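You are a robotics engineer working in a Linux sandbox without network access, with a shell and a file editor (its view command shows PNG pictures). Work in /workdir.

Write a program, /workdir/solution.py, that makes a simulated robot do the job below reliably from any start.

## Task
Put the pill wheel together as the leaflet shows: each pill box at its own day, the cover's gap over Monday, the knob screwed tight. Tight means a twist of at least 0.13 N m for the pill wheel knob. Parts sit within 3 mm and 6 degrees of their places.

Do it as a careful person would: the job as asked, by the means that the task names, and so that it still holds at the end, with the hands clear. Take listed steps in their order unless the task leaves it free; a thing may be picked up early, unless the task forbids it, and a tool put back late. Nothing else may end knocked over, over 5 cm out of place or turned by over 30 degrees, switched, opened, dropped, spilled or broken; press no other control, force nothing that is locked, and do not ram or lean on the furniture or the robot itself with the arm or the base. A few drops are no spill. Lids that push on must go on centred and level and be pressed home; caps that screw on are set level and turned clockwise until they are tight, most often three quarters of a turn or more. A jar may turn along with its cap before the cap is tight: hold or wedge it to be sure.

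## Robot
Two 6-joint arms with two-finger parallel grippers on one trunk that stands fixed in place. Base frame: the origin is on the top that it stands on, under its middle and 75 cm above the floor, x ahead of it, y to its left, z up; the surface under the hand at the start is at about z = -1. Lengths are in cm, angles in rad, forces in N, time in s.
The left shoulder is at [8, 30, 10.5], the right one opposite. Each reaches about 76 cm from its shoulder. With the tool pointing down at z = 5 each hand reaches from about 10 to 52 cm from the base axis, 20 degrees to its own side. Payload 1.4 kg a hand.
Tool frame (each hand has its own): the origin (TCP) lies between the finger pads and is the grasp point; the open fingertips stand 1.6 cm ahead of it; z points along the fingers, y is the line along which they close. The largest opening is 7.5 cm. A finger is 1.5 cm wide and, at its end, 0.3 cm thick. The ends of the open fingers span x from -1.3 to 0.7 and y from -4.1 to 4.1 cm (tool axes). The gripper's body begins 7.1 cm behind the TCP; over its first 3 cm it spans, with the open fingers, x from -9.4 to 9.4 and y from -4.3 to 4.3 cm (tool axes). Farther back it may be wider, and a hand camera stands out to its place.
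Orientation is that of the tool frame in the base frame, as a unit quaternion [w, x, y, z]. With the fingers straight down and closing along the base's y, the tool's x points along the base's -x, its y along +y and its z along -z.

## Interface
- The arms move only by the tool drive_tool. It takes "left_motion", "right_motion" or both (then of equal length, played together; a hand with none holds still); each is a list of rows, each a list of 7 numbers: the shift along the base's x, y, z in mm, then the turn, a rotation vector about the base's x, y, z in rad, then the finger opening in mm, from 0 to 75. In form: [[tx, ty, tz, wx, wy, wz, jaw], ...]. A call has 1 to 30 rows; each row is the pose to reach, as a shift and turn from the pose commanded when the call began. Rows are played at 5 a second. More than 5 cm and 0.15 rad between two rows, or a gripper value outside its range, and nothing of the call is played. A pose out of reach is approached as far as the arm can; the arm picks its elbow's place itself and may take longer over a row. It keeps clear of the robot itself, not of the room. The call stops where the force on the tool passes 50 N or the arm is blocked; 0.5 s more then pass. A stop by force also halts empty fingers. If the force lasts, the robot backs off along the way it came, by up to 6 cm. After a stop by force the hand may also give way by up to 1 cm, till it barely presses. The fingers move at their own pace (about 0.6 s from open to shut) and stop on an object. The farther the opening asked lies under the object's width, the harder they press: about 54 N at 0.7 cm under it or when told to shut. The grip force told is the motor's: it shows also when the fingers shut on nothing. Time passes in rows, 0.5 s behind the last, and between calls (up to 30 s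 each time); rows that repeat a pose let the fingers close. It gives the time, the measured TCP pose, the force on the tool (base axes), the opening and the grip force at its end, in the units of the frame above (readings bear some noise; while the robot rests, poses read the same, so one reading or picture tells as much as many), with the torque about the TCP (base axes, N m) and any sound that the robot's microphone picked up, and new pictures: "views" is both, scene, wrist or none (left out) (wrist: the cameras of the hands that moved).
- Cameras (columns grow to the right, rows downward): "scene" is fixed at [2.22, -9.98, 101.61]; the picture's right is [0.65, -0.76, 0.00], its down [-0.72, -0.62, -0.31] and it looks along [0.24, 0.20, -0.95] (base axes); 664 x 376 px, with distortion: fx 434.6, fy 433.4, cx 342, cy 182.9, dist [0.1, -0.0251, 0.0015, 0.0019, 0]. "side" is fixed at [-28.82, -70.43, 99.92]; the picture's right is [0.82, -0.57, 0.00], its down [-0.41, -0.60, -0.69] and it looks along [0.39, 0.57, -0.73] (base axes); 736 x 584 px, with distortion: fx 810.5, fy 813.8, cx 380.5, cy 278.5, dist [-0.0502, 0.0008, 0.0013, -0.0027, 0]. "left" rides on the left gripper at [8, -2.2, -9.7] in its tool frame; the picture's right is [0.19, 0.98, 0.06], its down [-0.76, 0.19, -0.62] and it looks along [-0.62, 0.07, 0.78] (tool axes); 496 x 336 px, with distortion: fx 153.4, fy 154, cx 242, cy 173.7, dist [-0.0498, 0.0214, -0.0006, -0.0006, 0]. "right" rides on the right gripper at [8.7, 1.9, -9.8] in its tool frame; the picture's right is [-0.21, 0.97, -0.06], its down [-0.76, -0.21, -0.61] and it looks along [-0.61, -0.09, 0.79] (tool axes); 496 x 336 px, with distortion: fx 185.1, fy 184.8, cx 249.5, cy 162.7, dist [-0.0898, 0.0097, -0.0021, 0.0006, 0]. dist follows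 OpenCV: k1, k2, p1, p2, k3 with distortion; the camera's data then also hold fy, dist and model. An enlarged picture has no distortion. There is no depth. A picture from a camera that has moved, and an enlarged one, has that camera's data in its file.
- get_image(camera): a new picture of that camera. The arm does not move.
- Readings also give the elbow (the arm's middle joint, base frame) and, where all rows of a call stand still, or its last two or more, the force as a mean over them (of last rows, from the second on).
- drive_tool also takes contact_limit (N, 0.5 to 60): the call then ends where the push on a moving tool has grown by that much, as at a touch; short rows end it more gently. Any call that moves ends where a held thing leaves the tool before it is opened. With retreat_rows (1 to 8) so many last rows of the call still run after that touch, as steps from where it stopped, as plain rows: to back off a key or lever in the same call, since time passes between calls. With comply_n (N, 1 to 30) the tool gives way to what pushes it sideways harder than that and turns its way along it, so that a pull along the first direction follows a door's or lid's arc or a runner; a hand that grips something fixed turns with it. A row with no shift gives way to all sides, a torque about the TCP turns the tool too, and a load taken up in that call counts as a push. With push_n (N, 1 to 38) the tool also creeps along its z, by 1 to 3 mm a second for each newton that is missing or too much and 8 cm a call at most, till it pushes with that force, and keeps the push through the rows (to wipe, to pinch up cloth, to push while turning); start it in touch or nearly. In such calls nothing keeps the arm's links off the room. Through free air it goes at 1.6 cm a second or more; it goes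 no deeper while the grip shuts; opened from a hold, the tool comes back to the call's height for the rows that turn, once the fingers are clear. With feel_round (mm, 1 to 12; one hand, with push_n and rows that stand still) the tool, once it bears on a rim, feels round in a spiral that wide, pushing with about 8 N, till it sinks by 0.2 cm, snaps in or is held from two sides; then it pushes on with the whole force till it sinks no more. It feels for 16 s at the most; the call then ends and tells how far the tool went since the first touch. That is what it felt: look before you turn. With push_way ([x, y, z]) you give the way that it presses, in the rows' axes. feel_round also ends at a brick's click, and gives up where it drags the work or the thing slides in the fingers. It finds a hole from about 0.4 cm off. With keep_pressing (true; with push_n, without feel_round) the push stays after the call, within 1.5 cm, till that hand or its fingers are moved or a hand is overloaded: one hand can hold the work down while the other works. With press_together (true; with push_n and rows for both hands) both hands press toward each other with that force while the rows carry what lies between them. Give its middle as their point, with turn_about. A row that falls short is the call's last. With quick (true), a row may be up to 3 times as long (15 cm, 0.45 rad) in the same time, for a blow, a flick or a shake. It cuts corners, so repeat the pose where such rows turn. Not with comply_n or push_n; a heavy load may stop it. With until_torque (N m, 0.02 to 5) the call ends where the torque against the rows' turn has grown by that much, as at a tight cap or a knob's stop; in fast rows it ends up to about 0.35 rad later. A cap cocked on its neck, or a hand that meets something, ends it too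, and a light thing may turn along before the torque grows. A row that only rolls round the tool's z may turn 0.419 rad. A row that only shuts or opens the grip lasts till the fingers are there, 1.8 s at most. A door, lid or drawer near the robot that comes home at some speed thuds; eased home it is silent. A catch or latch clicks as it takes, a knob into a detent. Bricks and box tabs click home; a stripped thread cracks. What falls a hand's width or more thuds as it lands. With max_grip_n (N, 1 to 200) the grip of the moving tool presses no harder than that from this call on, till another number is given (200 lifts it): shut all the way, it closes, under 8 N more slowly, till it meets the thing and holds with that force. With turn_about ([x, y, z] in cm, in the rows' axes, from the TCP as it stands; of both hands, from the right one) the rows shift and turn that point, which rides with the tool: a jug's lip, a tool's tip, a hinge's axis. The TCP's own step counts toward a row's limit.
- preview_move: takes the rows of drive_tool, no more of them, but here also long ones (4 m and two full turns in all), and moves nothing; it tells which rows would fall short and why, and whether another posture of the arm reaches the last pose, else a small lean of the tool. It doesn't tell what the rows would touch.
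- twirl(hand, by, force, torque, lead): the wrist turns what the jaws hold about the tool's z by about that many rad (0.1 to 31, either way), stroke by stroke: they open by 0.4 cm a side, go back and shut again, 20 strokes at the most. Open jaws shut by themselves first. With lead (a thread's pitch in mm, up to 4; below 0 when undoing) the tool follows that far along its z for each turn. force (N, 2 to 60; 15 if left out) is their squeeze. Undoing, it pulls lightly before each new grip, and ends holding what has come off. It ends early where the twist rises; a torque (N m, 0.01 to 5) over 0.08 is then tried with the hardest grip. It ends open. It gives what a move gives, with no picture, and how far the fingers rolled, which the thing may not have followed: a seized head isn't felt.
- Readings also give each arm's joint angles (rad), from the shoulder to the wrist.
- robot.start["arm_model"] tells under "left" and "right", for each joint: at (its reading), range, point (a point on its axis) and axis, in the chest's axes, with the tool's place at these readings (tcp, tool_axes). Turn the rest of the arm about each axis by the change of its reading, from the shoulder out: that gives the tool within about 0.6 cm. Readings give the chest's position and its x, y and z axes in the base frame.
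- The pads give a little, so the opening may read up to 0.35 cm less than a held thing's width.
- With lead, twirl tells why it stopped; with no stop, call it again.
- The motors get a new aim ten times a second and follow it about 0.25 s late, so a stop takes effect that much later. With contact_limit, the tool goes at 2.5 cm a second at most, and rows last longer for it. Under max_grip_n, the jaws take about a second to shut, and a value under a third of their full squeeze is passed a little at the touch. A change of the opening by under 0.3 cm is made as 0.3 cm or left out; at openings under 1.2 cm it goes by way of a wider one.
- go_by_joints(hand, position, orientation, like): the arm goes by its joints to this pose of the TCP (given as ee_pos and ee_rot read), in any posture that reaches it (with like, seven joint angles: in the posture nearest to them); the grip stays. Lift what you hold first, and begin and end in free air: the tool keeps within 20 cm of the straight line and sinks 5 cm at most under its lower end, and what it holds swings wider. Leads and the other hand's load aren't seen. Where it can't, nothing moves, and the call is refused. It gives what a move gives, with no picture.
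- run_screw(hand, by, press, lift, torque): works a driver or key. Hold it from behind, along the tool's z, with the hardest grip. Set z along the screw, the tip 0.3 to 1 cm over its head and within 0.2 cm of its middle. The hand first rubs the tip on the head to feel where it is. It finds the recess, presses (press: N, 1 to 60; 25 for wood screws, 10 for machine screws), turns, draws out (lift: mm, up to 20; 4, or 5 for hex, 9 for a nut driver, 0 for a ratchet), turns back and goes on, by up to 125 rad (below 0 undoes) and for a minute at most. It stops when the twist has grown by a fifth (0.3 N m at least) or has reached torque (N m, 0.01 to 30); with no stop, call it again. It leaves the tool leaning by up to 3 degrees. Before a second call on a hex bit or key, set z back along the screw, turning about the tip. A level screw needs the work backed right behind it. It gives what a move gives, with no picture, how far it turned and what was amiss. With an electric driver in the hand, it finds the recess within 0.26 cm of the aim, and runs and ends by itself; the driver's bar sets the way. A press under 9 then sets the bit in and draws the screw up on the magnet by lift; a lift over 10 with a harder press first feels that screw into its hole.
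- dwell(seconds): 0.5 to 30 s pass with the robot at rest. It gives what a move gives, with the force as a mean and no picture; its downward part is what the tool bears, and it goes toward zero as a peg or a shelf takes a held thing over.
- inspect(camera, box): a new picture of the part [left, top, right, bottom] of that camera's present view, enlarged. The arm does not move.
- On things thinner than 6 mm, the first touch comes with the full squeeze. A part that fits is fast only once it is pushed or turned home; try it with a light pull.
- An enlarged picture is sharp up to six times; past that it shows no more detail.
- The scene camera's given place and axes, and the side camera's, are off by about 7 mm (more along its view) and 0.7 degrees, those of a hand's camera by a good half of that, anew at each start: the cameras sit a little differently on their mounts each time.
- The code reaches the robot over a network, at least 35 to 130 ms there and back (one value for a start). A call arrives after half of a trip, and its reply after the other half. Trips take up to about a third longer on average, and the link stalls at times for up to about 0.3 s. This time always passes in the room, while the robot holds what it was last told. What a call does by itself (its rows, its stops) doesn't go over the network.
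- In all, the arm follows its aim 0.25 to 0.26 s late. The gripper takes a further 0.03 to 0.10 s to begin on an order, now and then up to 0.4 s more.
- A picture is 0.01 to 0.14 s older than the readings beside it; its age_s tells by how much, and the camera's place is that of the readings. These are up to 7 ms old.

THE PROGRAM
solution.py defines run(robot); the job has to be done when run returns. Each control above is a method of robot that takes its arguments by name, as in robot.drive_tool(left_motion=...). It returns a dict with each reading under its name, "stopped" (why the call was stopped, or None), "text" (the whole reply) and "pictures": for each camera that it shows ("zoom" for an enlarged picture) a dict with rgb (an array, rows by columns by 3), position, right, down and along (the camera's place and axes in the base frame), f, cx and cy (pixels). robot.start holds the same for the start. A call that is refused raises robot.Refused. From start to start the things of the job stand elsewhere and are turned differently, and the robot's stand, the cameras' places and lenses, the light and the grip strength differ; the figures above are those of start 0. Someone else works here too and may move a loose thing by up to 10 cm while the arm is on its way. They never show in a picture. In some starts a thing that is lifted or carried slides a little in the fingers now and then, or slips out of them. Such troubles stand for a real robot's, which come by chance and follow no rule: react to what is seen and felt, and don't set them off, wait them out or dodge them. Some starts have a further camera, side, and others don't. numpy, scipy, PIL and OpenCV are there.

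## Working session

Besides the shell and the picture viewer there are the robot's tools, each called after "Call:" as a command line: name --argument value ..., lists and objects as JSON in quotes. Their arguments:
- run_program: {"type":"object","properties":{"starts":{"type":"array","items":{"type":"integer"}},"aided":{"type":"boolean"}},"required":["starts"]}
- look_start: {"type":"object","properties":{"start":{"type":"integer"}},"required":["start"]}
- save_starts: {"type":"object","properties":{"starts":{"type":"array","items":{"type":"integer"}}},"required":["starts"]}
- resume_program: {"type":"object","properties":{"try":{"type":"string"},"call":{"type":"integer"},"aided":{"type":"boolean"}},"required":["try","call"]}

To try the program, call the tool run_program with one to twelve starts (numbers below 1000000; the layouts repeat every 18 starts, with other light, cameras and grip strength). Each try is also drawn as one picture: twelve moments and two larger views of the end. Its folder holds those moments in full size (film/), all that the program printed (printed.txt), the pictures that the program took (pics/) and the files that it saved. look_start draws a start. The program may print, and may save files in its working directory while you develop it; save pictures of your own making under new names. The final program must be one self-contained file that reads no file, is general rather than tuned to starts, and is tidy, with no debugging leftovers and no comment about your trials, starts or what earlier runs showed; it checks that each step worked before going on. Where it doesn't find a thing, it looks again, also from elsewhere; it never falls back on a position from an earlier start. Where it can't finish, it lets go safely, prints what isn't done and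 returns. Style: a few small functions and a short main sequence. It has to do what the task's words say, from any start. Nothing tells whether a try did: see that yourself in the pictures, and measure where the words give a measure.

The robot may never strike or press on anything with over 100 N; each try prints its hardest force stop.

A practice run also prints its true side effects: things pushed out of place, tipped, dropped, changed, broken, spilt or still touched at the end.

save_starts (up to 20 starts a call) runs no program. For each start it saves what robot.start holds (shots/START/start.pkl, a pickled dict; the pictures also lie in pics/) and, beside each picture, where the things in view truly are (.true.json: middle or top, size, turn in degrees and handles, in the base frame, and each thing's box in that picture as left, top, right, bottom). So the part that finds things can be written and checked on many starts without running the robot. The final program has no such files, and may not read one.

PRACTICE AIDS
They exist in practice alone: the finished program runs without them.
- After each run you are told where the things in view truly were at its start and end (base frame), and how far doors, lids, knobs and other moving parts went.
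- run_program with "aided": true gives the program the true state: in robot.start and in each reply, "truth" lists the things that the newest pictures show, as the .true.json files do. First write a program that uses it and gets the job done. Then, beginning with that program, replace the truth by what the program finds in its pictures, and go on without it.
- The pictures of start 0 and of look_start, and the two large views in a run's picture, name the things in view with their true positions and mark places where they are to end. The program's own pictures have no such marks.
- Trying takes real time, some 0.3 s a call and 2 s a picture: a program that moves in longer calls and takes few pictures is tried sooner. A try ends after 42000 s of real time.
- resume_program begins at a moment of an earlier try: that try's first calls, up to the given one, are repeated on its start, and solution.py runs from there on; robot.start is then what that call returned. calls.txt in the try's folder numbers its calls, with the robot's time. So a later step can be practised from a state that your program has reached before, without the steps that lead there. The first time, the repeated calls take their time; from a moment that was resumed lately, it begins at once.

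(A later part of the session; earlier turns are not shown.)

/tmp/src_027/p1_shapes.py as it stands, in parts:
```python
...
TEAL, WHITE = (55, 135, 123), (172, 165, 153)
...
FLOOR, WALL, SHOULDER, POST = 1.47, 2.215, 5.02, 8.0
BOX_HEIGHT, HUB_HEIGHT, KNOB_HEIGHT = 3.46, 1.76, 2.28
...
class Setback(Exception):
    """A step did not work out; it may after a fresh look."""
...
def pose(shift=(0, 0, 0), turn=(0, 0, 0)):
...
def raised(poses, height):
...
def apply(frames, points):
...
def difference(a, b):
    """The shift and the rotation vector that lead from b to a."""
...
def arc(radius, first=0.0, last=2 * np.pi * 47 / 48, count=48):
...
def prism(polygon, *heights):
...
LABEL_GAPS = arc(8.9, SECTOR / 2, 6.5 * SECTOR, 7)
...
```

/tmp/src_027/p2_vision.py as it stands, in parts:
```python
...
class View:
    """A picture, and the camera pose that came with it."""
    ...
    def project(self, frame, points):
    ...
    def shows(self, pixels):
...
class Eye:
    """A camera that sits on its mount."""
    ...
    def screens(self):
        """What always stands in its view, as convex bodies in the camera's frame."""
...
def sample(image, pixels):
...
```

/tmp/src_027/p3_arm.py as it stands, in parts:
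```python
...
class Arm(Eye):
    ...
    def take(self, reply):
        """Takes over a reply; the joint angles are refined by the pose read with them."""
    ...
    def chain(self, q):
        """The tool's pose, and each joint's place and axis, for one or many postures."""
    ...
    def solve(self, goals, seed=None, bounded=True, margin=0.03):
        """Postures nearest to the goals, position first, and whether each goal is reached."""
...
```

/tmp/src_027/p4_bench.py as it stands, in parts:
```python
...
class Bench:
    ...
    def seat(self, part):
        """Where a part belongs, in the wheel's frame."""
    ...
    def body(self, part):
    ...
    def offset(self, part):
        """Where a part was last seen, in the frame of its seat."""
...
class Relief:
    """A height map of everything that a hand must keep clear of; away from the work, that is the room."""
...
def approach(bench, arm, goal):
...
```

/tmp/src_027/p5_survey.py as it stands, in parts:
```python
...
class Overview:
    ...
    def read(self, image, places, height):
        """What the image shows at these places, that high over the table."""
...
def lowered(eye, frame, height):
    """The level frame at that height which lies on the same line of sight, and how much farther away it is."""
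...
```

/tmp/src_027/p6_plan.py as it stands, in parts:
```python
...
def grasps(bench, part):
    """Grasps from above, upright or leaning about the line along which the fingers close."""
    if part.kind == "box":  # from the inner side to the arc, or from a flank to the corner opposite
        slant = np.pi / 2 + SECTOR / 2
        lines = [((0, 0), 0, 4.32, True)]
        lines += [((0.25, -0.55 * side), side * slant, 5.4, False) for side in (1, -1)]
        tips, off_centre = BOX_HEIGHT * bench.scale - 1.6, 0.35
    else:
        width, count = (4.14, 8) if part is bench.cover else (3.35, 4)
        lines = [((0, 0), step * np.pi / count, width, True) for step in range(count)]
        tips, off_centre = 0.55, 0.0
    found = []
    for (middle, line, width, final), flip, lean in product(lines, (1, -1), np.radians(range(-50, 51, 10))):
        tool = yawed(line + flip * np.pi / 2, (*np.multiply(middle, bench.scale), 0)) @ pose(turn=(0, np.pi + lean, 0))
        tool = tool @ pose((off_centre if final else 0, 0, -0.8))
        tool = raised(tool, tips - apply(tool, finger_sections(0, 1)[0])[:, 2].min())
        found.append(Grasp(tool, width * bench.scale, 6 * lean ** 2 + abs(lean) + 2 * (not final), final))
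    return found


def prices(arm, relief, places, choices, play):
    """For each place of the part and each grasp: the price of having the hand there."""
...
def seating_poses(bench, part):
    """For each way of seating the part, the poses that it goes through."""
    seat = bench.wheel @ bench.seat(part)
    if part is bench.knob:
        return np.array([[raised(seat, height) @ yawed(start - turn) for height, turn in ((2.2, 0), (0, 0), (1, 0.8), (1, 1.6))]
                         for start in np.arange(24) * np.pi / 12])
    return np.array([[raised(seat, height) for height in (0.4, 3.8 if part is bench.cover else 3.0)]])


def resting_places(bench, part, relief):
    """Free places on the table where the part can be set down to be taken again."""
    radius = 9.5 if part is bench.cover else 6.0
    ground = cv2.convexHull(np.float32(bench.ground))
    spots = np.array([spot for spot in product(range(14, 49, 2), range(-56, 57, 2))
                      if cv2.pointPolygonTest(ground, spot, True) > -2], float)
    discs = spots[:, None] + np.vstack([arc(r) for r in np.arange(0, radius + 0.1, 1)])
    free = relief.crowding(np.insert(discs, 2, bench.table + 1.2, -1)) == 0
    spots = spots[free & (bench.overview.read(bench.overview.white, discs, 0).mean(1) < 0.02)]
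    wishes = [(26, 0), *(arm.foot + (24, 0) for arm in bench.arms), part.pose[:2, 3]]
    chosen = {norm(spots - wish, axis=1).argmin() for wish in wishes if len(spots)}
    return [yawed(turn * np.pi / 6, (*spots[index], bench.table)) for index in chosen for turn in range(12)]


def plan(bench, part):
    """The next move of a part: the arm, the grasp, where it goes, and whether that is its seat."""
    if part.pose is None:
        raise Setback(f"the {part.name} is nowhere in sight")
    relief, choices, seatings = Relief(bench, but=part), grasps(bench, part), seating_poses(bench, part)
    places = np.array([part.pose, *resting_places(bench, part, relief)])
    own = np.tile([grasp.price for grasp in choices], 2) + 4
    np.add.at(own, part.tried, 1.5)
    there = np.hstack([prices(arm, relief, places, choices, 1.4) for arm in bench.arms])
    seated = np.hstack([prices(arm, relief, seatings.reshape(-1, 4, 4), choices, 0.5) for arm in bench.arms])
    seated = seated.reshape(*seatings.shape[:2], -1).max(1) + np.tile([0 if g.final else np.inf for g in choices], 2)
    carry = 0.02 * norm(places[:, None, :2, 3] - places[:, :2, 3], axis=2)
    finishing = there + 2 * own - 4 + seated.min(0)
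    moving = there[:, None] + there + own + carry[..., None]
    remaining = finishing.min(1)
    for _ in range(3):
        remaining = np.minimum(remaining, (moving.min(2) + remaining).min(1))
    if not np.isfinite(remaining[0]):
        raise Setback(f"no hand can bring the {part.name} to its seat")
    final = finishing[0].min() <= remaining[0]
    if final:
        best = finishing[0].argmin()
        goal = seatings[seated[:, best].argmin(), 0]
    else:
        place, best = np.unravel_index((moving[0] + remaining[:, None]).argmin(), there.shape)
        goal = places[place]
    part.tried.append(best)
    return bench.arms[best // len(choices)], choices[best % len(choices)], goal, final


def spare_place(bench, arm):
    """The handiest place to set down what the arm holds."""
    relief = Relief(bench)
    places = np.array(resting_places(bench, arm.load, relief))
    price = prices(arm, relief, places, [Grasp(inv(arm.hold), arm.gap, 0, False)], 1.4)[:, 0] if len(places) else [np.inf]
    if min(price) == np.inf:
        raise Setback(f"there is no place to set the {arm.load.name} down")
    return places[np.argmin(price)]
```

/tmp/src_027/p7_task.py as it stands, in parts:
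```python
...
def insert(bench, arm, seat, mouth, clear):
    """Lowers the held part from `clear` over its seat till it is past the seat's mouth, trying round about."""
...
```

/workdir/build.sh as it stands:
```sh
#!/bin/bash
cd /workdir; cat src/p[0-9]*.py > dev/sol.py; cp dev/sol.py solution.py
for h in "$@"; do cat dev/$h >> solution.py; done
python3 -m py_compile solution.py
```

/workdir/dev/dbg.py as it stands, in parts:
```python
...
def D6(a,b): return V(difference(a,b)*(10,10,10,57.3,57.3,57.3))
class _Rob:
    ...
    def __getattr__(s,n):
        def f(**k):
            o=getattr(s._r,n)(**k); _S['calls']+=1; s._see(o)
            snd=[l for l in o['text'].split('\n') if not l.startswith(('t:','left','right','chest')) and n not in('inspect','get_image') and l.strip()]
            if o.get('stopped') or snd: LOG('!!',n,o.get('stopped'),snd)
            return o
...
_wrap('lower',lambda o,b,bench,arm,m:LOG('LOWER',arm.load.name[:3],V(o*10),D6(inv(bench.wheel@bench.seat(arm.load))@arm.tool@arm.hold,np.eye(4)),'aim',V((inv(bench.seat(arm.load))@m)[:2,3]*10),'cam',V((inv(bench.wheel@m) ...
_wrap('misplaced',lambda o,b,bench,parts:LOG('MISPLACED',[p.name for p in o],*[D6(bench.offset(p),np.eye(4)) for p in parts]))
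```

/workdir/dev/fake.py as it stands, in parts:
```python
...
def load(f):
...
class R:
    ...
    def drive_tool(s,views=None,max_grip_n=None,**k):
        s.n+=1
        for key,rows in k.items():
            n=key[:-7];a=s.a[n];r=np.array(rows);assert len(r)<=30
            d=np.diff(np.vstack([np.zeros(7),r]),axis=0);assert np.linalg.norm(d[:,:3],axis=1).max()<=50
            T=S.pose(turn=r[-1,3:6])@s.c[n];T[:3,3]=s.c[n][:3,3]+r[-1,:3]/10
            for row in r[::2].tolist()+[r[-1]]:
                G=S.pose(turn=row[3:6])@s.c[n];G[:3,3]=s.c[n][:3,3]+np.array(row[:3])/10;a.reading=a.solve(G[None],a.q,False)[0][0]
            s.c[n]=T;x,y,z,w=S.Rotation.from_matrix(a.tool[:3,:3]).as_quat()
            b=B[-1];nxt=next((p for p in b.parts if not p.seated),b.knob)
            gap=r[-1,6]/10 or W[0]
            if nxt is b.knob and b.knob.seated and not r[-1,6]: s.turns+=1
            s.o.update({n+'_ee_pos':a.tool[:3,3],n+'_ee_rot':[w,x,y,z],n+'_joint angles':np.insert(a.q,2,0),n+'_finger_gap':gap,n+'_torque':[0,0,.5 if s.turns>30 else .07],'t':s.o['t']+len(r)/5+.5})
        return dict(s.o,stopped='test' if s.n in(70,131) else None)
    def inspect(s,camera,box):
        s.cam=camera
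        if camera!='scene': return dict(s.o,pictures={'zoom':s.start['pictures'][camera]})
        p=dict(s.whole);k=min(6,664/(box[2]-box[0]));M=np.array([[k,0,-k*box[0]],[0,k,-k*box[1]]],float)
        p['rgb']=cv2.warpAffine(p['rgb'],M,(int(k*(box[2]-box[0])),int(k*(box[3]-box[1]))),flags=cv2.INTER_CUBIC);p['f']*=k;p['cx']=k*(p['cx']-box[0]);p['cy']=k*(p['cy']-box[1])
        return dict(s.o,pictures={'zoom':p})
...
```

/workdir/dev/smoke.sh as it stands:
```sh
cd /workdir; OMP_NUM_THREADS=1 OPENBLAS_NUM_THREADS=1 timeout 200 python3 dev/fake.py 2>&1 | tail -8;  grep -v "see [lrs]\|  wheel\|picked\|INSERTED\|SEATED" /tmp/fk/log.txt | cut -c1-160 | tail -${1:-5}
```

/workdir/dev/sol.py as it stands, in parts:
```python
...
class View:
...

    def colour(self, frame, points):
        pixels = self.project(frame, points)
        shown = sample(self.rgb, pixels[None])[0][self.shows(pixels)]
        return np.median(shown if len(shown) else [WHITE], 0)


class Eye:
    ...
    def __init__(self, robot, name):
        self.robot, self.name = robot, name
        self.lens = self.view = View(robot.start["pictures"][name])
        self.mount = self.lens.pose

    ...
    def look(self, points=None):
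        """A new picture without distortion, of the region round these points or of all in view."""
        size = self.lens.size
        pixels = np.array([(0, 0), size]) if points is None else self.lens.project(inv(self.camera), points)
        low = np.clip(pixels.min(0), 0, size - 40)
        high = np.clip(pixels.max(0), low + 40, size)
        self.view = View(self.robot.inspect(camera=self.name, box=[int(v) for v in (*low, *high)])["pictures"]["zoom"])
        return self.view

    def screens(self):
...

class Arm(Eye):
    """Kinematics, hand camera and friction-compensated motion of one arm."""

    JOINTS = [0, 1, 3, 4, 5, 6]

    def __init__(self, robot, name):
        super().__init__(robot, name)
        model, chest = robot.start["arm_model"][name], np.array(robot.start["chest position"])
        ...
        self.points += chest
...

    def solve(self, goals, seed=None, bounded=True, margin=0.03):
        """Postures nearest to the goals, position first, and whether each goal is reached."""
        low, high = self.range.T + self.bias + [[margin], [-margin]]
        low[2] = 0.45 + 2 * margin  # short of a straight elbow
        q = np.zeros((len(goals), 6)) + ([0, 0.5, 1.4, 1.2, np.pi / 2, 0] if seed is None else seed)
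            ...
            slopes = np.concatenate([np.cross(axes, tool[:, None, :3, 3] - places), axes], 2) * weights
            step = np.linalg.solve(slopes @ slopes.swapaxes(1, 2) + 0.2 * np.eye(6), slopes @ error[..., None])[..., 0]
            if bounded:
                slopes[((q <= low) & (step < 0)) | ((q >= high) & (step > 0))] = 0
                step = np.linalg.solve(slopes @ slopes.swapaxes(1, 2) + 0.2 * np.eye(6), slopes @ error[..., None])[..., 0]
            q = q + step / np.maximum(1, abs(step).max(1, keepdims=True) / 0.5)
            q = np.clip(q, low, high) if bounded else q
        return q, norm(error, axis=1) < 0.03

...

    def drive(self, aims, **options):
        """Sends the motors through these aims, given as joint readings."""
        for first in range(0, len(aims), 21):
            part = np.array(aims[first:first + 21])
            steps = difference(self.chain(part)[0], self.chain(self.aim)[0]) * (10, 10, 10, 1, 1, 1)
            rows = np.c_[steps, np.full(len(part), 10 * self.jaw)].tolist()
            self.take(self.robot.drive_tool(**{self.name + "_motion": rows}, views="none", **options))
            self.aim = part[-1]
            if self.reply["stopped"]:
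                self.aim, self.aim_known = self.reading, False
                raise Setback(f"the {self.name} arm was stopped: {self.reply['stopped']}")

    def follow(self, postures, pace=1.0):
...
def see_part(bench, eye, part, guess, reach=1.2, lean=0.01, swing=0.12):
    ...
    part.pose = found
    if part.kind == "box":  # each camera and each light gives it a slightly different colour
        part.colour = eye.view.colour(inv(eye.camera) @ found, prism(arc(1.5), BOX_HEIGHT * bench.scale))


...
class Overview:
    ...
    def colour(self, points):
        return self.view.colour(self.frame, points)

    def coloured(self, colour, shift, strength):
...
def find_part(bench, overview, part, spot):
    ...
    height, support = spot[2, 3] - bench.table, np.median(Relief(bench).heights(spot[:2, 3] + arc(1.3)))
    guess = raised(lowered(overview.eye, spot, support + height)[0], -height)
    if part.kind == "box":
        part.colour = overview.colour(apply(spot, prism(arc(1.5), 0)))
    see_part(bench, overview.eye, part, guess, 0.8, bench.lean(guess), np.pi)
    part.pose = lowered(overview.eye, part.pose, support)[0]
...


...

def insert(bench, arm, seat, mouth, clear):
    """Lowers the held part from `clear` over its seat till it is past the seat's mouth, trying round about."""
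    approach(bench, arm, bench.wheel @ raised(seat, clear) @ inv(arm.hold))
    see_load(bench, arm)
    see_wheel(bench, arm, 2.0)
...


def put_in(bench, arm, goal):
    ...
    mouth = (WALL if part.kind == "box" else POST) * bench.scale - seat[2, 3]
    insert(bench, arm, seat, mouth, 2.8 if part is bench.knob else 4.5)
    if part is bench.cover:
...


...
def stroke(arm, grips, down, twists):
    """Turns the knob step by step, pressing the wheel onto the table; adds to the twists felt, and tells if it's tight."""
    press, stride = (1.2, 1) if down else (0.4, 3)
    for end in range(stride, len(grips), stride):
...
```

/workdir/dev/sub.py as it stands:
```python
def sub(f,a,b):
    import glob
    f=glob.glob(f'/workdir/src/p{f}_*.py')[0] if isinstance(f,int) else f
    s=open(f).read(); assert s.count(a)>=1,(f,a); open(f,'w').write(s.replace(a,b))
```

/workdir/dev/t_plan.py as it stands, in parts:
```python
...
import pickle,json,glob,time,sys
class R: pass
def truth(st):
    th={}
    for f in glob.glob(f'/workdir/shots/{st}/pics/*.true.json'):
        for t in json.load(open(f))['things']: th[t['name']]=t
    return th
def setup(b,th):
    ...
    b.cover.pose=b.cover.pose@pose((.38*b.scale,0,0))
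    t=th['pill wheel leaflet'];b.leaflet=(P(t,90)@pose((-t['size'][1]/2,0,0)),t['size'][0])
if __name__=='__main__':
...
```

```bash
cd /workdir && PYTHONPATH=dev:$PYTHONPATH python3 - <<'E'
from sub import sub
# nominal colours
sub(2,'''
    def colour(self, frame, points):
        pixels = self.project(frame, points)
        shown = sample(self.rgb, pixels[None])[0][self.shows(pixels)]
        return np.median(shown if len(shown) else [WHITE], 0)
''','')
sub(2,'self.lens = self.view = View(','self.lens = View(')
sub(2,'''        self.view = View(self.robot.inspect(camera=self.name, box=[int(v) for v in (*low, *high)])["pictures"]["zoom"])
        return self.view
''','''        return View(self.robot.inspect(camera=self.name, box=[int(v) for v in (*low, *high)])["pictures"]["zoom"])
''')
sub(4,'''    if part.kind == "box":  # each camera and each light gives it a slightly different colour
        part.colour = eye.view.colour(inv(eye.camera) @ found, prism(arc(1.5), BOX_HEIGHT * bench.scale))
''','')
sub(5,'''        return self.view.colour(self.frame, points)
''','''        pixels = self.view.project(self.frame, points)
        shown = sample(self.view.rgb, pixels[None])[0][self.view.shows(pixels)]
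        return np.median(shown if len(shown) else [WHITE], 0)
''')
sub(5,'''    guess = raised(lowered(overview.eye, spot, support + height)[0], -height)
    if part.kind == "box":
        part.colour = overview.colour(apply(spot, prism(arc(1.5), 0)))
''','''    support = support if support < bench.table + POST else bench.table
    guess = raised(lowered(overview.eye, spot, support + height)[0], -height)
''')
# arm
sub(3,'bounded=True, margin=0.03):','margin=0.06):')
sub(3,'low[2] = 0.45 + 2 * margin','low[2] = 0.48 + margin')
sub(3,'''            if bounded:
                slopes[((q <= low) & (step < 0)) | ((q >= high) & (step > 0))] = 0
                step = np.linalg.solve(slopes @ slopes.swapaxes(1, 2) + 0.2 * np.eye(6), slopes @ error[..., None])[..., 0]
            q = q + step / np.maximum(1, abs(step).max(1, keepdims=True) / 0.5)
            q = np.clip(q, low, high) if bounded else q
''','''            slopes[((q <= low) & (step < 0)) | ((q >= high) & (step > 0))] = 0
            step = damped(slopes, error)
            q = np.clip(q + step / np.maximum(1, abs(step).max(1, keepdims=True) / 0.5), low, high)
''')
sub(3,'step = np.linalg.solve(slopes @ slopes.swapaxes(1, 2) + 0.2 * np.eye(6), slopes @ error[..., None])[..., 0]','step = damped(slopes, error)')
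sub(3,'''

class Arm(Eye):''','''

def damped(slopes, errors):
    """For each posture, the joint steps that best take its error away."""
    return np.linalg.solve(slopes @ slopes.swapaxes(1, 2) + 0.2 * np.eye(6), slopes @ errors[..., None])[..., 0]


class Arm(Eye):''')
sub(3,'''    def drive(self, aims, **options):
        """Sends the motors through these aims, given as joint readings."""
        for first in range(0, len(aims), 21):
            part = np.array(aims[first:first + 21])
            steps = difference(self.chain(part)[0], self.chain(self.aim)[0]) * (10, 10, 10, 1, 1, 1)
            rows = np.c_[steps, np.full(len(part), 10 * self.jaw)].tolist()
            self.take(self.robot.drive_tool(**{self.name + "_motion": rows}, views="none", **options))
            self.aim = part[-1]
            if self.reply["stopped"]:
                self.aim, self.aim_known = self.reading, False
                raise Setback(f"the {self.name} arm was stopped: {self.reply['stopped']}")
''','''    def motion(self, aims):
        steps = difference(self.chain(aims)[0], self.chain(self.aim)[0]) * (10, 10, 10, 1, 1, 1)
        return {self.name + "_motion": np.c_[steps, np.full(len(aims), 10 * self.jaw)].tolist()}

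    def keeps_clear(self, goal):
        """Whether the tool can be at a pose without the arm meeting the robot's body."""
        verdict = self.robot.preview_move(**self.motion(self.solve(goal[None])[0] - self.bias))["text"]
        return "body" not in verdict or "no clear posture" not in verdict

    def drive(self, aims, **options):
        """Sends the motors through these aims, given as joint readings."""
        for first in range(0, len(aims), 21):
            part = np.array(aims[first:first + 21])
            self.take(self.robot.drive_tool(**self.motion(part), views="none", **options))
            self.aim = part[-1]
            stopped = self.reply["stopped"] or next((key for key in self.reply if "out of reach" in key), None)
            if stopped:
                self.aim, self.aim_known = self.reading, False
                self.load = None if "left the tool" in stopped else self.load
                raise Setback(f"the {self.name} arm was stopped: {stopped}")
''')
# grasps
sub(6,'''        tips, off_centre = BOX_HEIGHT * bench.scale - 1.6, 0.35
''','''        tips = BOX_HEIGHT * bench.scale - 1.35
''')
sub(6,'        tips, off_centre = 0.55, 0.0\n','        tips = 0.55\n')
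sub(6,'''        tool = tool @ pose((off_centre if final else 0, 0, -0.8))
''','''        # The inner finger is a wedge that has to fit between the neighbouring boxes.
        tool = tool @ pose((0.47 + 0.8 * lean if final and part.kind == "box" else 0, 0, -0.8))
''')
sub(6,'''    return np.array([[raised(seat, height) for height in (0.4, 3.8 if part is bench.cover else 3.0)]])
''','''    return np.array([[seat, raised(seat, 3.8 if part is bench.cover else 3.0)]])
''')
s=open('src/p6_plan.py').read()
a=s.index('def plan(');b=s.index('def spare_place')
s=s[:a]+'''def first_move(own, there, seated, carry):
    """The first grasp of the cheapest chain of moves to the seat, its price, and the resting place it leads to, if any.

    The prices are: of each grasp as such, of each grasp at each place and at the seat, and of each way between places.
    """
    finishing = there + 2 * own + 4 + seated
    moving = there[:, None] + there + own + 4 + carry[..., None]
    remaining = finishing.min(1)
    for _ in range(3):
        remaining = np.minimum(remaining, (moving.min(2) + remaining).min(1))
    if finishing[0].min() <= remaining[0]:
        return finishing[0].argmin(), remaining[0], None
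    place, best = np.unravel_index((moving[0] + remaining[:, None]).argmin(), there.shape)
    return best, remaining[0], place


def plan(bench, part):
    """The next move of a part: the arm, the grasp, where it goes, and whether that is its seat."""
    if part.pose is None:
        raise Setback(f"the {part.name} is nowhere in sight")
    relief, choices, seatings = Relief(bench, but=part), grasps(bench, part), seating_poses(bench, part)
    places = np.array([part.pose, *resting_places(bench, part, relief)])
    own = np.tile([grasp.price for grasp in choices], 2)
    np.add.at(own, part.tried, 1.5)
    there = np.hstack([prices(arm, relief, places, choices, 1.4) for arm in bench.arms])
    seated = np.hstack([prices(arm, relief, seatings.reshape(-1, 4, 4), choices, 0.2) for arm in bench.arms])
    seated = seated.reshape(*seatings.shape[:2], -1).max(1) + np.tile([0 if g.final else np.inf for g in choices], 2)
    carry = 0.02 * norm(places[:, None, :2, 3] - places[:, :2, 3], axis=2)
    while True:
        best, price, place = first_move(own, there, seated.min(0), carry)
        if price == np.inf:
            raise Setback(f"no hand can bring the {part.name} to its seat")
        arm, grasp = bench.arms[best // len(choices)], choices[best % len(choices)]
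        if arm.keeps_clear(part.pose @ grasp.pose):
            part.tried.append(best)
            return arm, grasp, seatings[seated[:, best].argmin(), 0] if place is None else places[place], place is None
        there[0, best] = np.inf


'''+s[b:]
open('src/p6_plan.py','w').write(s)
sub(6,'''                      if cv2.pointPolygonTest(ground, spot, True) > -2], float)
''','''                      if cv2.pointPolygonTest(ground, spot, True) > -2
                      and all(norm(arm.foot - spot) > 20 for arm in bench.arms)], float)
''')
sub(7,'''def insert(bench, arm, seat, mouth, clear):
    """Lowers the held part from `clear` over its seat till it is past the seat's mouth, trying round about."""
    approach(bench, arm, bench.wheel @ raised(seat, clear) @ inv(arm.hold))
''','''def insert(bench, arm, seat, mouth):
    """Lowers the held part till it is past its seat's mouth, trying round about.

    A box comes in from outside, where the gap between its neighbours is wider.
    """
    start = {"box": (1.8, 0, 4.3), "cover": (0, 0, 4.5), "knob": (0, 0, 2.8)}[arm.load.kind]
    approach(bench, arm, bench.wheel @ seat @ pose(start) @ inv(arm.hold))
''')
sub(7,'insert(bench, arm, seat, mouth, 2.8 if part is bench.knob else 4.5)','insert(bench, arm, seat, mouth)')
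sub(7,'press, stride = (1.2, 1) if down else (0.4, 3)','press, stride = 1.2, 1 if down else 3')
# hooks
sub('dev/dbg.py',"if not l.startswith(('t:','left','right','chest')) and n not in('inspect','get_image') and l.strip()]","if not l.startswith(('t:','left_','right_','chest','every row')) and 'joints allow' not in l and n not in('inspect','get_image') and l.strip()]")
sub('dev/dbg.py',"*[D6(bench.offset(p),np.eye(4)) for p in parts]","*[D6(bench.offset(p),np.eye(4)) for p in parts if p.pose is not None]")
sub('dev/fake.py',"a.solve(G[None],a.q,False)","a.solve(G[None],a.q,-.3)")
sub('dev/fake.py',"    def inspect(s,","    def preview_move(s,**k): return dict(text='every row is in reach',stopped=None)\n    def inspect(s,")
E
grep -n "bounded\|\.view\b" src/*.py | head; ./build.sh dbg.py && bash dev/smoke.sh
```

```text
src/p5_survey.py:18:        self.eye, self.view, self.frame, self.table = eye, eye.look(), inv(eye.camera), bench.table
src/p5_survey.py:20:        self.tints, self.lit = tint(self.view.rgb, bench.white), np.float32(self.view.rgb.max(2) > 0.3 * wood.max())
src/p5_survey.py:26:        pixels = self.view.project(self.frame, points)
src/p5_survey.py:27:        shown = sample(self.view.rgb, pixels[None])[0][self.view.shows(pixels)]
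src/p5_survey.py:37:        pixels = self.view.project(self.frame, np.insert(places, 2, self.table + height, -1))
src/p5_survey.py:38:        return sample(np.float32(image * self.lit), pixels) * self.view.shows(pixels)
src/p5_survey.py:42:            outline = cv2.convexHull(self.view.project(self.frame @ frame, body).astype(np.int32))
Looking again: the right arm was stopped: test.
Looking again: the right arm was stopped: test.
The pill wheel is put together.
[400 482s] STROKE gap 3.378324117359361 False (0.50) False
[409 495s] STROKE gap 3.378324117359361 False (0.50) False
[418 508s] STROKE gap 3.378324117359361 True (0.50) True
[423 513s] MISPLACED [] (0.0 0.0 -1.4 0.0 0.0 -0.0)
[425 520s] END real 71
```

```bash
cd /workdir && PYTHONPATH=dev:$PYTHONPATH python3 - <<'E'
from sub import sub
sub(7,'(1.8, 0, 4.3)','(1.8, 0, 4.5)')
sub('dev/t_plan.py',"class R: pass","class R:\n    def preview_move(s,**k): return dict(text='')\nclass OV:\n    white=None\n    def read(s,i,p,h): return np.zeros(p.shape[:-1])")
sub('dev/t_plan.py',"b.leaflet=(P(t,90)@pose((-t['size'][1]/2,0,0)),t['size'][0])","b.leaflet=P(t,90)@pose((-t['size'][1]/2,0,0)); b.overview=OV(); b.ground+=[p.pose[:2,3] for p in b.parts]+list(b.wheel[:2,3]+LABEL_GAPS)")
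sub('dev/t_plan.py',"[g],.5)","[g],.2)")
E
./build.sh dbg.py; cd dev; export OMP_NUM_THREADS=1 OPENBLAS_NUM_THREADS=1; (timeout 500 python3 t_plan.py 0 1 2 4 5 6 7 8 9 > /tmp/a.txt 2>&1 &) ; timeout 500 python3 t_plan.py 10 11 12 13 14 15 16 17 > /tmp/b.txt 2>&1; sleep 20; cat /tmp/a.txt /tmp/b.txt | cut -c1-200
```

```text
0:  Mo:r0>r0 Tu:l10 We:l20 Th:l10>r10 Fr:l10 Sa:r10 Su:r10 co:r0 kn:l0 5s
1:  Mo:l0 Tu:l0 We:r0>l0 Th:l10>l20 Fr:l10 Sa:r0>l0 Su:l0>l0 co:l0 kn:l0 6s
2:  Mo:l0>r0 Tu:r10 We:r10 Th:r20 Fr:r10 Sa:l0>r0 Su:r20 co:r0 kn:r0 5s
4:  Mo:r0 Tu:r0>l0 We:r0 Th:l0c>r10 Fr:r0>r10 Sa:r10 Su:r20 co:r0 kn:r20 6s
5:  Mo:l0>r0 Tu:r10 We:r10 Th:r10 Fr:l20>r10 Sa:r10 Su:r10 co:r0 kn:r0 5s
6:  Mo:l0 Tu:l0>l0 We:l20 Th:l10>l20 Fr:l0 Sa:l0 Su:l20 co:l0 kn:l10 5s
7:  Mo:l0 Tu:l10 We:r0>r0 Th:l10 Fr:r10 Sa:l10 Su:r10 co:r0 kn:l0 5s
8:  Mo:r0>l0 Tu:l0>l20 We:r10c>r0 Th:r0>r10 Fr:r20>r0 Sa:l10 Su:l20 co:r0 kn:r0 6s
9:  Mo:r0 Tu:l20 We:r0 Th:r0 Fr:r10 Sa:r10 Su:r0 co:r0 kn:r0 4s
10:  Mo:l10 Tu:r20 We:l0>r0 Th:r10[6,2] Fr:r0>r0 Sa:l10 Su:l20 co:r0 kn:l0 5s
11:  Mo:r0 Tu:r10 We:r30c>r20 Th:l0c>r0 Fr:r0 Sa:r0 Su:r0>r20 co:r0 kn:r0 6s
12:  Mo:r10 Tu:r10 We:l30 Th:l0 Fr:r10>r0 Sa:l0 Su:r20 co:r0 kn:r0 5s
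13:  Mo:l0 Tu:r0>l10 We:r20 Th:r10 Fr:l0>r10 Sa:l0>r10 Su:r0 co:r0 kn:r0 6s
14:  Mo:r0 Tu:l20 We:l10 Th:l0 Fr:r20 Sa:l0>r10 Su:r20 co:r0 kn:l30 5s
15:  Mo:r20>r0 Tu:r40c>r20 We:r20 Th:r0 Fr:r0 Sa:r10 Su:r20 co:r0 kn:r0 5s
16:  Mo:l30 Tu:r20 We:l0 Th:r20 Fr:l20 Sa:r10 Su:r20 co:r0 kn:r0 5s
17:  Mo:r0>r0 Tu:r0 We:l30 Th:r10 Fr:r0>r10 Sa:r10 Su:l30 co:r0 kn:r0 5s
```

```bash
cd /workdir && cat >> dev/dbg.py <<'E'
_M=open('measures.pkl','wb'); _me=measure; _sp0=see_part; _sw0=see_wheel
def see_part(bench,eye,part,*a,**k):
    _S['what']=(part.name,part.kind,part.colour,bench.scale); return _sp0(bench,eye,part,*a,**k)
def see_wheel(bench,*a,**k):
    _S['what']=('wheel','wheel',[d for d,b in enumerate(bench.boxes) if not b.seated],bench.scale); return _sw0(bench,*a,**k)
_lk=Eye.look
def _lk2(s,*a):
    _S['n']+=1; return _lk(s,*a)
Eye.look=_lk2
def measure(eye,guess,extent,edges,bodies,*a):
    o=_me(eye,guess,extent,edges,bodies,*a)
    _pk.dump(dict(call=_S['calls'],pic=_S['n'],what=_S['what'],eye=eye.name,start=inv(eye.camera)@guess,screens=[np.float32(b) for b in eye.screens()],bodies=[np.float32(b) for b in bodies],args=a,found=inv(eye.camera)@o[0],share=o[1]),_M); _M.flush()
    return o
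E
./build.sh dbg.py && bash dev/smoke.sh 2; df -h /workdir | tail -1; du -sh runs
```

```text
Looking again: the right arm was stopped: test.
Looking again: the right arm was stopped: test.
The pill wheel is put together.
[423 513s] MISPLACED [] (0.0 0.0 -1.4 -0.0 -0.0 -0.0)
[425 519s] END real 67
/dev/vda        252G  4.3G   77G   6% /
2.7G	runs
```

Call:
run_program --starts '[15,46,49,50,42,101,112,107,111,116]'

```text
start 15: the program ran to its end; ended at 1141 s after 732 calls; force stops 0; side effects: none; picture: runs/030_start15/film.png
truly, at the start (base frame, cm): pill wheel base middle [32.5, -19.7, 3.2], turned -140.0 degrees; monday pill box middle [10.0, -8.3, 0.8], turned -55.0 degrees; tuesday pill box middle [69.6, -32.0, 0.8], turned -40.0 degrees; wednesday pill box middle [16.4, 4.9, 0.8], turned -176.0 degrees; thursday pill box middle [26.3, 9.1, 0.8], turned -146.0 degrees; friday pill box middle [38.6, 3.2, 0.8], turned 5.0 degrees; saturday pill box middle [27.3, -0.8, 0.8], turned 40.0 degrees; sunday pill box middle [52.5, -18.4, 0.8], turned 66.0 degrees; pill wheel cover middle [52.7, -53.8, 0.0], turned 81.0 degrees; pill wheel knob middle [46.8, -34.0, 0.2], turned 119.0 degrees; coaster middle [25.4, 43.3, -0.6], turned 21.0 degrees; pill wheel leaflet middle [64.2, 2.5, 13.3], turned -46.0 degrees
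truly, at the end (base frame, cm): pill wheel base middle [32.2, -18.8, 3.2], turned -142.0 degrees; monday pill box middle [29.2, -14.9, 2.6], turned 128.0 degrees; tuesday pill box middle [33.4, -14.0, 2.6], turned 76.0 degrees; wednesday pill box middle [36.7, -16.8, 2.6], turned 25.0 degrees; thursday pill box middle [36.7, -21.0, 2.6], turned -27.0 degrees; friday pill box middle [33.2, -23.6, 2.6], turned -79.0 degrees; saturday pill box middle [29.1, -22.6, 2.6], turned -129.0 degrees; sunday pill box middle [27.3, -18.7, 2.6], turned 179.0 degrees; pill wheel cover middle [32.5, -19.1, 5.2], turned 128.0 degrees; pill wheel knob middle [32.2, -18.8, 7.2], turned 132.0 degrees; coaster middle [25.4, 43.3, -0.6], turned 21.0 degrees
The pill wheel is put together.

start 46: the program ran to its end; ended at 1109 s after 650 calls; force stops 0; side effects: none; picture: runs/030_start46/film.png
truly, at the start (base frame, cm): pill wheel base middle [30.0, -3.8, 3.2], turned -104.0 degrees; monday pill box middle [11.8, 13.9, 0.9], turned 152.0 degrees; tuesday pill box middle [40.9, -33.6, 0.9], turned 85.0 degrees; wednesday pill box middle [36.3, 33.5, 0.9], turned -38.0 degrees; thursday pill box middle [15.2, -22.3, 0.9], turned 1.0 degrees; friday pill box middle [36.2, -19.7, 0.9], turned 55.0 degrees; saturday pill box middle [37.3, 12.3, 0.9], turned 141.0 degrees; sunday pill box middle [22.1, 15.6, 0.9], turned -175.0 degrees; pill wheel cover middle [21.7, -39.0, 0.1], turned 35.0 degrees; pill wheel knob middle [37.7, 23.4, 0.4], turned 55.0 degrees; medicine box middle [58.2, -45.8, 0.5], turned -105.0 degrees; coaster middle [62.2, 42.3, -0.4], turned 54.0 degrees; pill wheel leaflet middle [59.8, -6.2, 12.7], turned -88.0 degrees; medicine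 box middle [63.2, -62.0, 0.6], turned -142.0 degrees
truly, at the end (base frame, cm): pill wheel base middle [30.0, -3.8, 3.2], turned -104.0 degrees; monday pill box middle [25.3, -2.7, 2.7], turned 165.0 degrees; tuesday pill box middle [28.0, 0.6, 2.7], turned 114.0 degrees; wednesday pill box middle [32.2, 0.4, 2.7], turned 63.0 degrees; thursday pill box middle [34.7, -2.9, 2.7], turned 11.0 degrees; friday pill box middle [33.7, -6.9, 2.7], turned -40.0 degrees; saturday pill box middle [29.4, -7.8, 3.7], turned -146.0 degrees; sunday pill box middle [32.5, -25.8, 0.9], turned 88.0 degrees; pill wheel cover middle [21.7, -39.0, 0.1], turned 35.0 degrees; pill wheel knob middle [37.7, 23.4, 0.4], turned 55.0 degrees; pill wheel leaflet middle [59.8, -6.2, 12.7], turned -88.0 degrees
Looking again: the Sunday box is not where it should be.
Looking again: the Sunday box is not where it should be.
Looking again: the Sunday box is not where it should be.
Looking again: the Sunday box is not where it should be.
Looking again: the Sunday box is not where it should be.
Looking again: the Sunday box is not where it should be.
Looking again: the Sunday box is not where it should be.
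Not done: seating the Sunday box, checking the boxes, putting the cover on, setting the knob on, tightening the knob, checking the cover, clearing the hands

start 49: the program ran to its end; ended at 1216 s after 757 calls; force stops 0; side effects: none; picture: runs/030_start49/film.png
truly, at the start (base frame, cm): pill wheel base middle [31.0, -8.1, 3.3], turned -84.0 degrees; monday pill box middle [37.3, 23.6, 0.9], turned 141.0 degrees; tuesday pill box middle [46.7, -32.7, 0.9], turned -70.0 degrees; wednesday pill box middle [33.5, 13.6, 0.9], turned 144.0 degrees; thursday pill box middle [26.3, -28.4, 0.9], turned -15.0 degrees; friday pill box middle [28.9, 21.8, 0.9], turned -175.0 degrees; saturday pill box middle [31.6, 38.9, 0.9], turned 85.0 degrees; sunday pill box middle [15.5, -0.5, 0.9], turned -138.0 degrees; pill wheel cover middle [27.5, -43.3, 0.0], turned 56.0 degrees; pill wheel knob middle [35.0, -21.5, 0.3], turned 167.0 degrees; coaster middle [58.8, 36.3, -0.6], turned -119.0 degrees; medicine box middle [63.0, -45.2, 0.4], turned -100.0 degrees; pill wheel leaflet middle [55.7, 2.4, 13.2], turned -93.0 degrees; medicine box middle [64.3, -62.1, 0.4], turned -108.0 degrees
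truly, at the end (base frame, cm): pill wheel base middle [30.7, -7.4, 3.3], turned -90.0 degrees; monday pill box middle [25.5, -7.4, 2.7], turned 180.0 degrees; tuesday pill box middle [27.5, -3.4, 2.7], turned 128.0 degrees; wednesday pill box middle [31.8, -2.4, 2.7], turned 77.0 degrees; thursday pill box middle [35.3, -5.2, 2.7], turned 25.0 degrees; friday pill box middle [35.3, -9.6, 2.7], turned -25.0 degrees; saturday pill box middle [31.8, -12.4, 2.7], turned -77.0 degrees; sunday pill box middle [27.5, -11.4, 2.7], turned -129.0 degrees; pill wheel cover middle [31.0, -7.4, 5.4], turned -179.0 degrees; pill wheel knob middle [30.7, -7.4, 7.5], turned -175.0 degrees
Looking again: the Tuesday box is not where it should be.
The pill wheel is put together.

start 50: the program ran to its end; ended at 1508 s after 1000 calls; force stops 0; side effects: none; picture: runs/030_start50/film.png
truly, at the start (base frame, cm): pill wheel base middle [38.3, -10.5, 3.3], turned 4.0 degrees; monday pill box middle [44.1, -39.7, 0.8], turned -77.0 degrees; tuesday pill box middle [44.5, 19.3, 0.8], turned -78.0 degrees; wednesday pill box middle [24.2, -14.6, 0.8], turned -104.0 degrees; thursday pill box middle [19.7, -4.7, 0.8], turned -179.0 degrees; friday pill box middle [43.2, -26.9, 0.8], turned 129.0 degrees; saturday pill box middle [30.8, 18.6, 0.8], turned -166.0 degrees; sunday pill box middle [42.7, 6.0, 0.8], turned -26.0 degrees; pill wheel cover middle [28.0, -43.8, -0.1], turned 41.0 degrees; pill wheel knob middle [23.2, 31.8, 0.2], turned 87.0 degrees; pill wheel leaflet middle [64.2, -8.6, 12.6], turned -93.0 degrees; coaster middle [70.0, 40.7, -0.7], turned -43.0 degrees; medicine box middle [62.2, -52.8, 0.2], turned -129.0 degrees
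truly, at the end (base frame, cm): pill wheel base middle [38.3, -10.3, 3.3], turned 4.0 degrees; monday pill box middle [38.6, -15.4, 2.7], turned -86.0 degrees; tuesday pill box middle [34.5, -13.8, 2.7], turned -137.0 degrees; wednesday pill box middle [33.2, -9.6, 2.7], turned 172.0 degrees; thursday pill box middle [35.7, -5.8, 2.7], turned 120.0 degrees; friday pill box middle [40.1, -5.6, 2.7], turned 68.0 degrees; saturday pill box middle [43.1, -8.8, 2.7], turned 17.0 degrees; sunday pill box middle [42.5, -13.2, 2.7], turned -34.0 degrees; pill wheel cover middle [38.2, -10.0, 5.4], turned -85.0 degrees; pill wheel knob middle [38.3, -10.3, 7.4], turned 89.0 degrees
Looking again: the Tuesday box is not where it should be.
Looking again: the knob is not where it should be.
The pill wheel is put together.

start 42: the program ran to its end; ended at 1193 s after 793 calls; force stops 0; side effects: none; picture: runs/030_start42/film.png
truly, at the start (base frame, cm): pill wheel base middle [34.4, 25.5, 3.8], turned 9.0 degrees; monday pill box middle [44.8, 42.8, 1.5], turned 32.0 degrees; tuesday pill box middle [25.8, 52.0, 1.5], turned -171.0 degrees; wednesday pill box middle [34.6, -8.7, 1.5], turned 91.0 degrees; thursday pill box middle [36.0, 68.7, 1.5], turned -69.0 degrees; friday pill box middle [48.0, 16.1, 1.5], turned 130.0 degrees; saturday pill box middle [34.5, 2.1, 1.5], turned -20.0 degrees; sunday pill box middle [25.8, 41.4, 1.5], turned -154.0 degrees; pill wheel cover middle [16.0, 0.4, 0.7], turned -2.0 degrees; pill wheel knob middle [52.6, 54.1, 0.9], turned -94.0 degrees; medicine box middle [67.6, -24.1, 1.1], turned -127.0 degrees; pill wheel leaflet middle [66.7, 13.3, 13.5], turned -91.0 degrees; medicine box middle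 [67.2, -37.7, 1.2], turned -109.0 degrees
truly, at the end (base frame, cm): pill wheel base middle [34.6, 26.0, 3.8], turned 7.0 degrees; monday pill box middle [35.1, 21.3, 3.2], turned -84.0 degrees; tuesday pill box middle [31.3, 22.6, 3.2], turned -135.0 degrees; wednesday pill box middle [29.9, 26.5, 3.2], turned 174.0 degrees; thursday pill box middle [32.1, 30.0, 3.2], turned 122.0 degrees; friday pill box middle [36.2, 30.4, 3.2], turned 71.0 degrees; saturday pill box middle [39.0, 27.6, 3.2], turned 20.0 degrees; sunday pill box middle [38.6, 23.5, 3.2], turned -32.0 degrees; pill wheel cover middle [34.6, 26.3, 5.7], turned -84.0 degrees; pill wheel knob middle [34.6, 26.0, 7.6], turned 15.0 degrees
The pill wheel is put together.

start 101: the program ran to its end; ended at 1140 s after 722 calls; force stops 0; side effects: none; picture: runs/030_start101/film.png
truly, at the start (base frame, cm): pill wheel base middle [39.5, -14.0, 3.8], turned -21.0 degrees; monday pill box middle [31.6, 7.3, 1.6], turned -7.0 degrees; tuesday pill box middle [19.4, -15.5, 1.6], turned 13.0 degrees; wednesday pill box middle [63.5, -31.3, 1.6], turned -178.0 degrees; thursday pill box middle [13.6, 0.1, 1.6], turned 94.0 degrees; friday pill box middle [5.7, 12.6, 1.6], turned -56.0 degrees; saturday pill box middle [30.4, -2.6, 1.6], turned -146.0 degrees; sunday pill box middle [27.6, -36.2, 1.6], turned 92.0 degrees; pill wheel cover middle [41.0, -55.7, 0.8], turned 88.0 degrees; pill wheel knob middle [47.9, -37.6, 1.0], turned 153.0 degrees; coaster middle [34.7, 31.0, 0.2], turned -64.0 degrees; pill wheel leaflet middle [62.5, -1.8, 14.0], turned -50.0 degrees
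truly, at the end (base frame, cm): pill wheel base middle [39.1, -13.5, 3.8], turned -24.0 degrees; monday pill box middle [37.2, -17.8, 3.3], turned -114.0 degrees; tuesday pill box middle [34.5, -14.6, 3.3], turned -166.0 degrees; wednesday pill box middle [35.3, -10.6, 3.3], turned 143.0 degrees; thursday pill box middle [39.0, -8.8, 3.3], turned 91.0 degrees; friday pill box middle [42.7, -10.5, 3.3], turned 40.0 degrees; saturday pill box middle [43.7, -14.4, 3.3], turned -12.0 degrees; sunday pill box middle [41.3, -17.7, 3.3], turned -63.0 degrees; pill wheel cover middle [39.3, -13.1, 5.8], turned -116.0 degrees; pill wheel knob middle [39.1, -13.5, 7.7], turned 34.0 degrees; coaster middle [34.7, 31.0, 0.2], turned -64.0 degrees
Looking again: the Tuesday box is not where it should be.
The pill wheel is put together.

start 112: the program ran to its end; ended at 1142 s after 739 calls; force stops 0; side effects: none; picture: runs/030_start112/film.png
truly, at the start (base frame, cm): pill wheel base middle [34.5, -10.3, 3.4], turned -111.0 degrees; monday pill box middle [23.8, -27.0, 1.1], turned 9.0 degrees; tuesday pill box middle [36.5, -29.5, 1.1], turned -41.0 degrees; wednesday pill box middle [26.6, 8.7, 1.1], turned 88.0 degrees; thursday pill box middle [12.7, 19.8, 1.1], turned -147.0 degrees; friday pill box middle [41.8, -38.8, 1.1], turned 90.0 degrees; saturday pill box middle [36.2, 6.7, 1.1], turned -2.0 degrees; sunday pill box middle [27.7, 17.3, 1.1], turned 129.0 degrees; pill wheel cover middle [22.3, -43.5, 0.3], turned 55.0 degrees; pill wheel knob middle [37.7, 14.6, 0.5], turned 167.0 degrees; pill wheel leaflet middle [62.0, -20.6, 13.0], turned -91.0 degrees; coaster middle [63.7, 32.9, -0.3], turned -98.0 degrees; medicine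 box middle [67.4, -54.1, 0.6], turned -48.0 degrees; medicine box middle [58.6, -66.3, 0.6], turned -137.0 degrees
truly, at the end (base frame, cm): pill wheel base middle [34.5, -10.1, 3.4], turned -111.0 degrees; monday pill box middle [29.9, -8.4, 2.9], turned 159.0 degrees; tuesday pill box middle [33.0, -5.4, 2.9], turned 108.0 degrees; wednesday pill box middle [37.2, -6.1, 2.9], turned 56.0 degrees; thursday pill box middle [39.3, -9.7, 2.9], turned 4.0 degrees; friday pill box middle [37.8, -13.7, 2.9], turned -47.0 degrees; saturday pill box middle [33.8, -14.9, 2.9], turned -99.0 degrees; sunday pill box middle [30.3, -12.7, 2.9], turned -149.0 degrees; pill wheel cover middle [34.9, -10.3, 5.5], turned 159.0 degrees; pill wheel knob middle [34.5, -10.1, 7.4], turned 55.0 degrees
Looking again: the knob is not where it should be.
The pill wheel is put together.

start 107: the program ran to its end; ended at 1171 s after 783 calls; force stops 0; side effects: none; picture: runs/030_start107/film.png
truly, at the start (base frame, cm): pill wheel base middle [35.4, -19.0, 3.5], turned -110.0 degrees; monday pill box middle [36.6, -43.5, 1.1], turned -98.0 degrees; tuesday pill box middle [36.1, 2.8, 1.1], turned -160.0 degrees; wednesday pill box middle [39.5, 15.1, 1.1], turned 57.0 degrees; thursday pill box middle [19.3, -36.6, 1.1], turned 10.0 degrees; friday pill box middle [32.5, -33.3, 1.1], turned 119.0 degrees; saturday pill box middle [24.3, 14.9, 1.1], turned 50.0 degrees; sunday pill box middle [23.0, 25.0, 1.1], turned -55.0 degrees; pill wheel cover middle [18.4, -52.0, 0.3], turned 64.0 degrees; pill wheel knob middle [19.4, -0.7, 0.5], turned -179.0 degrees; pill wheel leaflet middle [59.4, -23.6, 13.3], turned -97.0 degrees; coaster middle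 [64.4, 25.0, -0.4], turned -76.0 degrees; medicine box middle [54.8, -58.0, 0.7], turned -74.0 degrees
truly, at the end (base frame, cm): pill wheel base middle [35.4, -18.3, 3.5], turned -113.0 degrees; monday pill box middle [30.8, -16.3, 2.9], turned 157.0 degrees; tuesday pill box middle [34.0, -13.4, 2.9], turned 106.0 degrees; wednesday pill box middle [38.3, -14.1, 2.9], turned 55.0 degrees; thursday pill box middle [40.4, -18.0, 2.9], turned 3.0 degrees; friday pill box middle [38.7, -22.0, 2.9], turned -49.0 degrees; saturday pill box middle [34.5, -23.3, 2.9], turned -100.0 degrees; sunday pill box middle [31.0, -20.6, 2.9], turned -152.0 degrees; pill wheel cover middle [35.7, -18.4, 5.6], turned 157.0 degrees; pill wheel knob middle [35.4, -18.3, 7.6], turned 153.0 degrees
Looking again: the Sunday box is not where it should be.
The pill wheel is put together.

start 111: the program ran to its end; ended at 1237 s after 797 calls; force stops 0; side effects: none; picture: runs/030_start111/film.png
truly, at the start (base frame, cm): 
truly, at the end (base frame, cm): pill wheel base middle [30.6, -8.4, 3.7], turned -94.0 degrees; monday pill box middle [26.0, -8.1, 3.2], turned 176.0 degrees; tuesday pill box middle [28.0, -4.6, 3.2], turned 124.0 degrees; wednesday pill box middle [32.0, -4.0, 3.2], turned 73.0 degrees; thursday pill box middle [35.0, -6.8, 3.2], turned 22.0 degrees; friday pill box middle [34.6, -10.8, 3.2], turned -30.0 degrees; saturday pill box middle [31.3, -13.1, 3.2], turned -82.0 degrees; sunday pill box middle [27.4, -11.9, 3.2], turned -132.0 degrees; pill wheel cover middle [31.0, -8.5, 5.7], turned 176.0 degrees; pill wheel knob middle [30.6, -8.4, 7.6], turned -81.0 degrees
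Looking again: the right arm was stopped: right hand out of reach, approached as far as the arm can.
The pill wheel is put together.

start 116: the program ran to its end; ended at 1582 s after 918 calls; force stops 0; side effects: none; picture: runs/030_start116/film.png
truly, at the start (base frame, cm): pill wheel base middle [30.9, -11.6, 3.6], turned -170.0 degrees; monday pill box middle [9.0, 9.9, 1.4], turned 9.0 degrees; tuesday pill box middle [38.8, 28.6, 1.4], turned -141.0 degrees; wednesday pill box middle [16.5, -26.2, 1.4], turned 166.0 degrees; thursday pill box middle [24.0, -28.5, 1.4], turned 138.0 degrees; friday pill box middle [41.1, -36.3, 1.4], turned 117.0 degrees; saturday pill box middle [29.1, 3.4, 1.4], turned -179.0 degrees; sunday pill box middle [25.2, 14.0, 1.4], turned -145.0 degrees; pill wheel cover middle [13.7, -46.8, 0.6], turned 43.0 degrees; pill wheel knob middle [17.6, 6.2, 0.8], turned 130.0 degrees; pill wheel leaflet middle [55.8, -13.5, 12.7], turned -95.0 degrees; coaster middle [59.6, 41.3, 0.0], turned -35.0 degrees; medicine box middle [62.0, -51.3, 1.1], turned -55.0 degrees; medicine box middle [60.1, -67.5, 1.0], turned -62.0 degrees
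truly, at the end (base frame, cm): pill wheel base middle [30.8, -11.4, 3.6], turned -170.0 degrees; monday pill box middle [30.0, -6.7, 3.1], turned 100.0 degrees; tuesday pill box middle [33.9, -7.9, 3.1], turned 49.0 degrees; wednesday pill box middle [35.5, -11.7, 3.1], turned -4.0 degrees; thursday pill box middle [33.5, -15.2, 3.1], turned -54.0 degrees; friday pill box middle [29.5, -15.9, 3.1], turned -106.0 degrees; saturday pill box middle [26.5, -13.2, 3.1], turned -157.0 degrees; sunday pill box middle [26.7, -9.1, 3.1], turned 150.0 degrees; pill wheel cover middle [30.9, -11.8, 5.6], turned 101.0 degrees; pill wheel knob middle [30.8, -11.4, 7.5], turned 17.0 degrees
Looking again: the Sunday box is not where it should be.
Looking again: the right arm was stopped: right hand out of reach, approached as far as the arm can.
Looking again: the right arm was stopped: right hand out of reach, approached as far as the arm can.
Looking again: the right arm was stopped: right hand out of reach, approached as far as the arm can.
Looking again: the right arm was stopped: right hand out of reach, approached as far as the arm can.
The pill wheel is put together.
```

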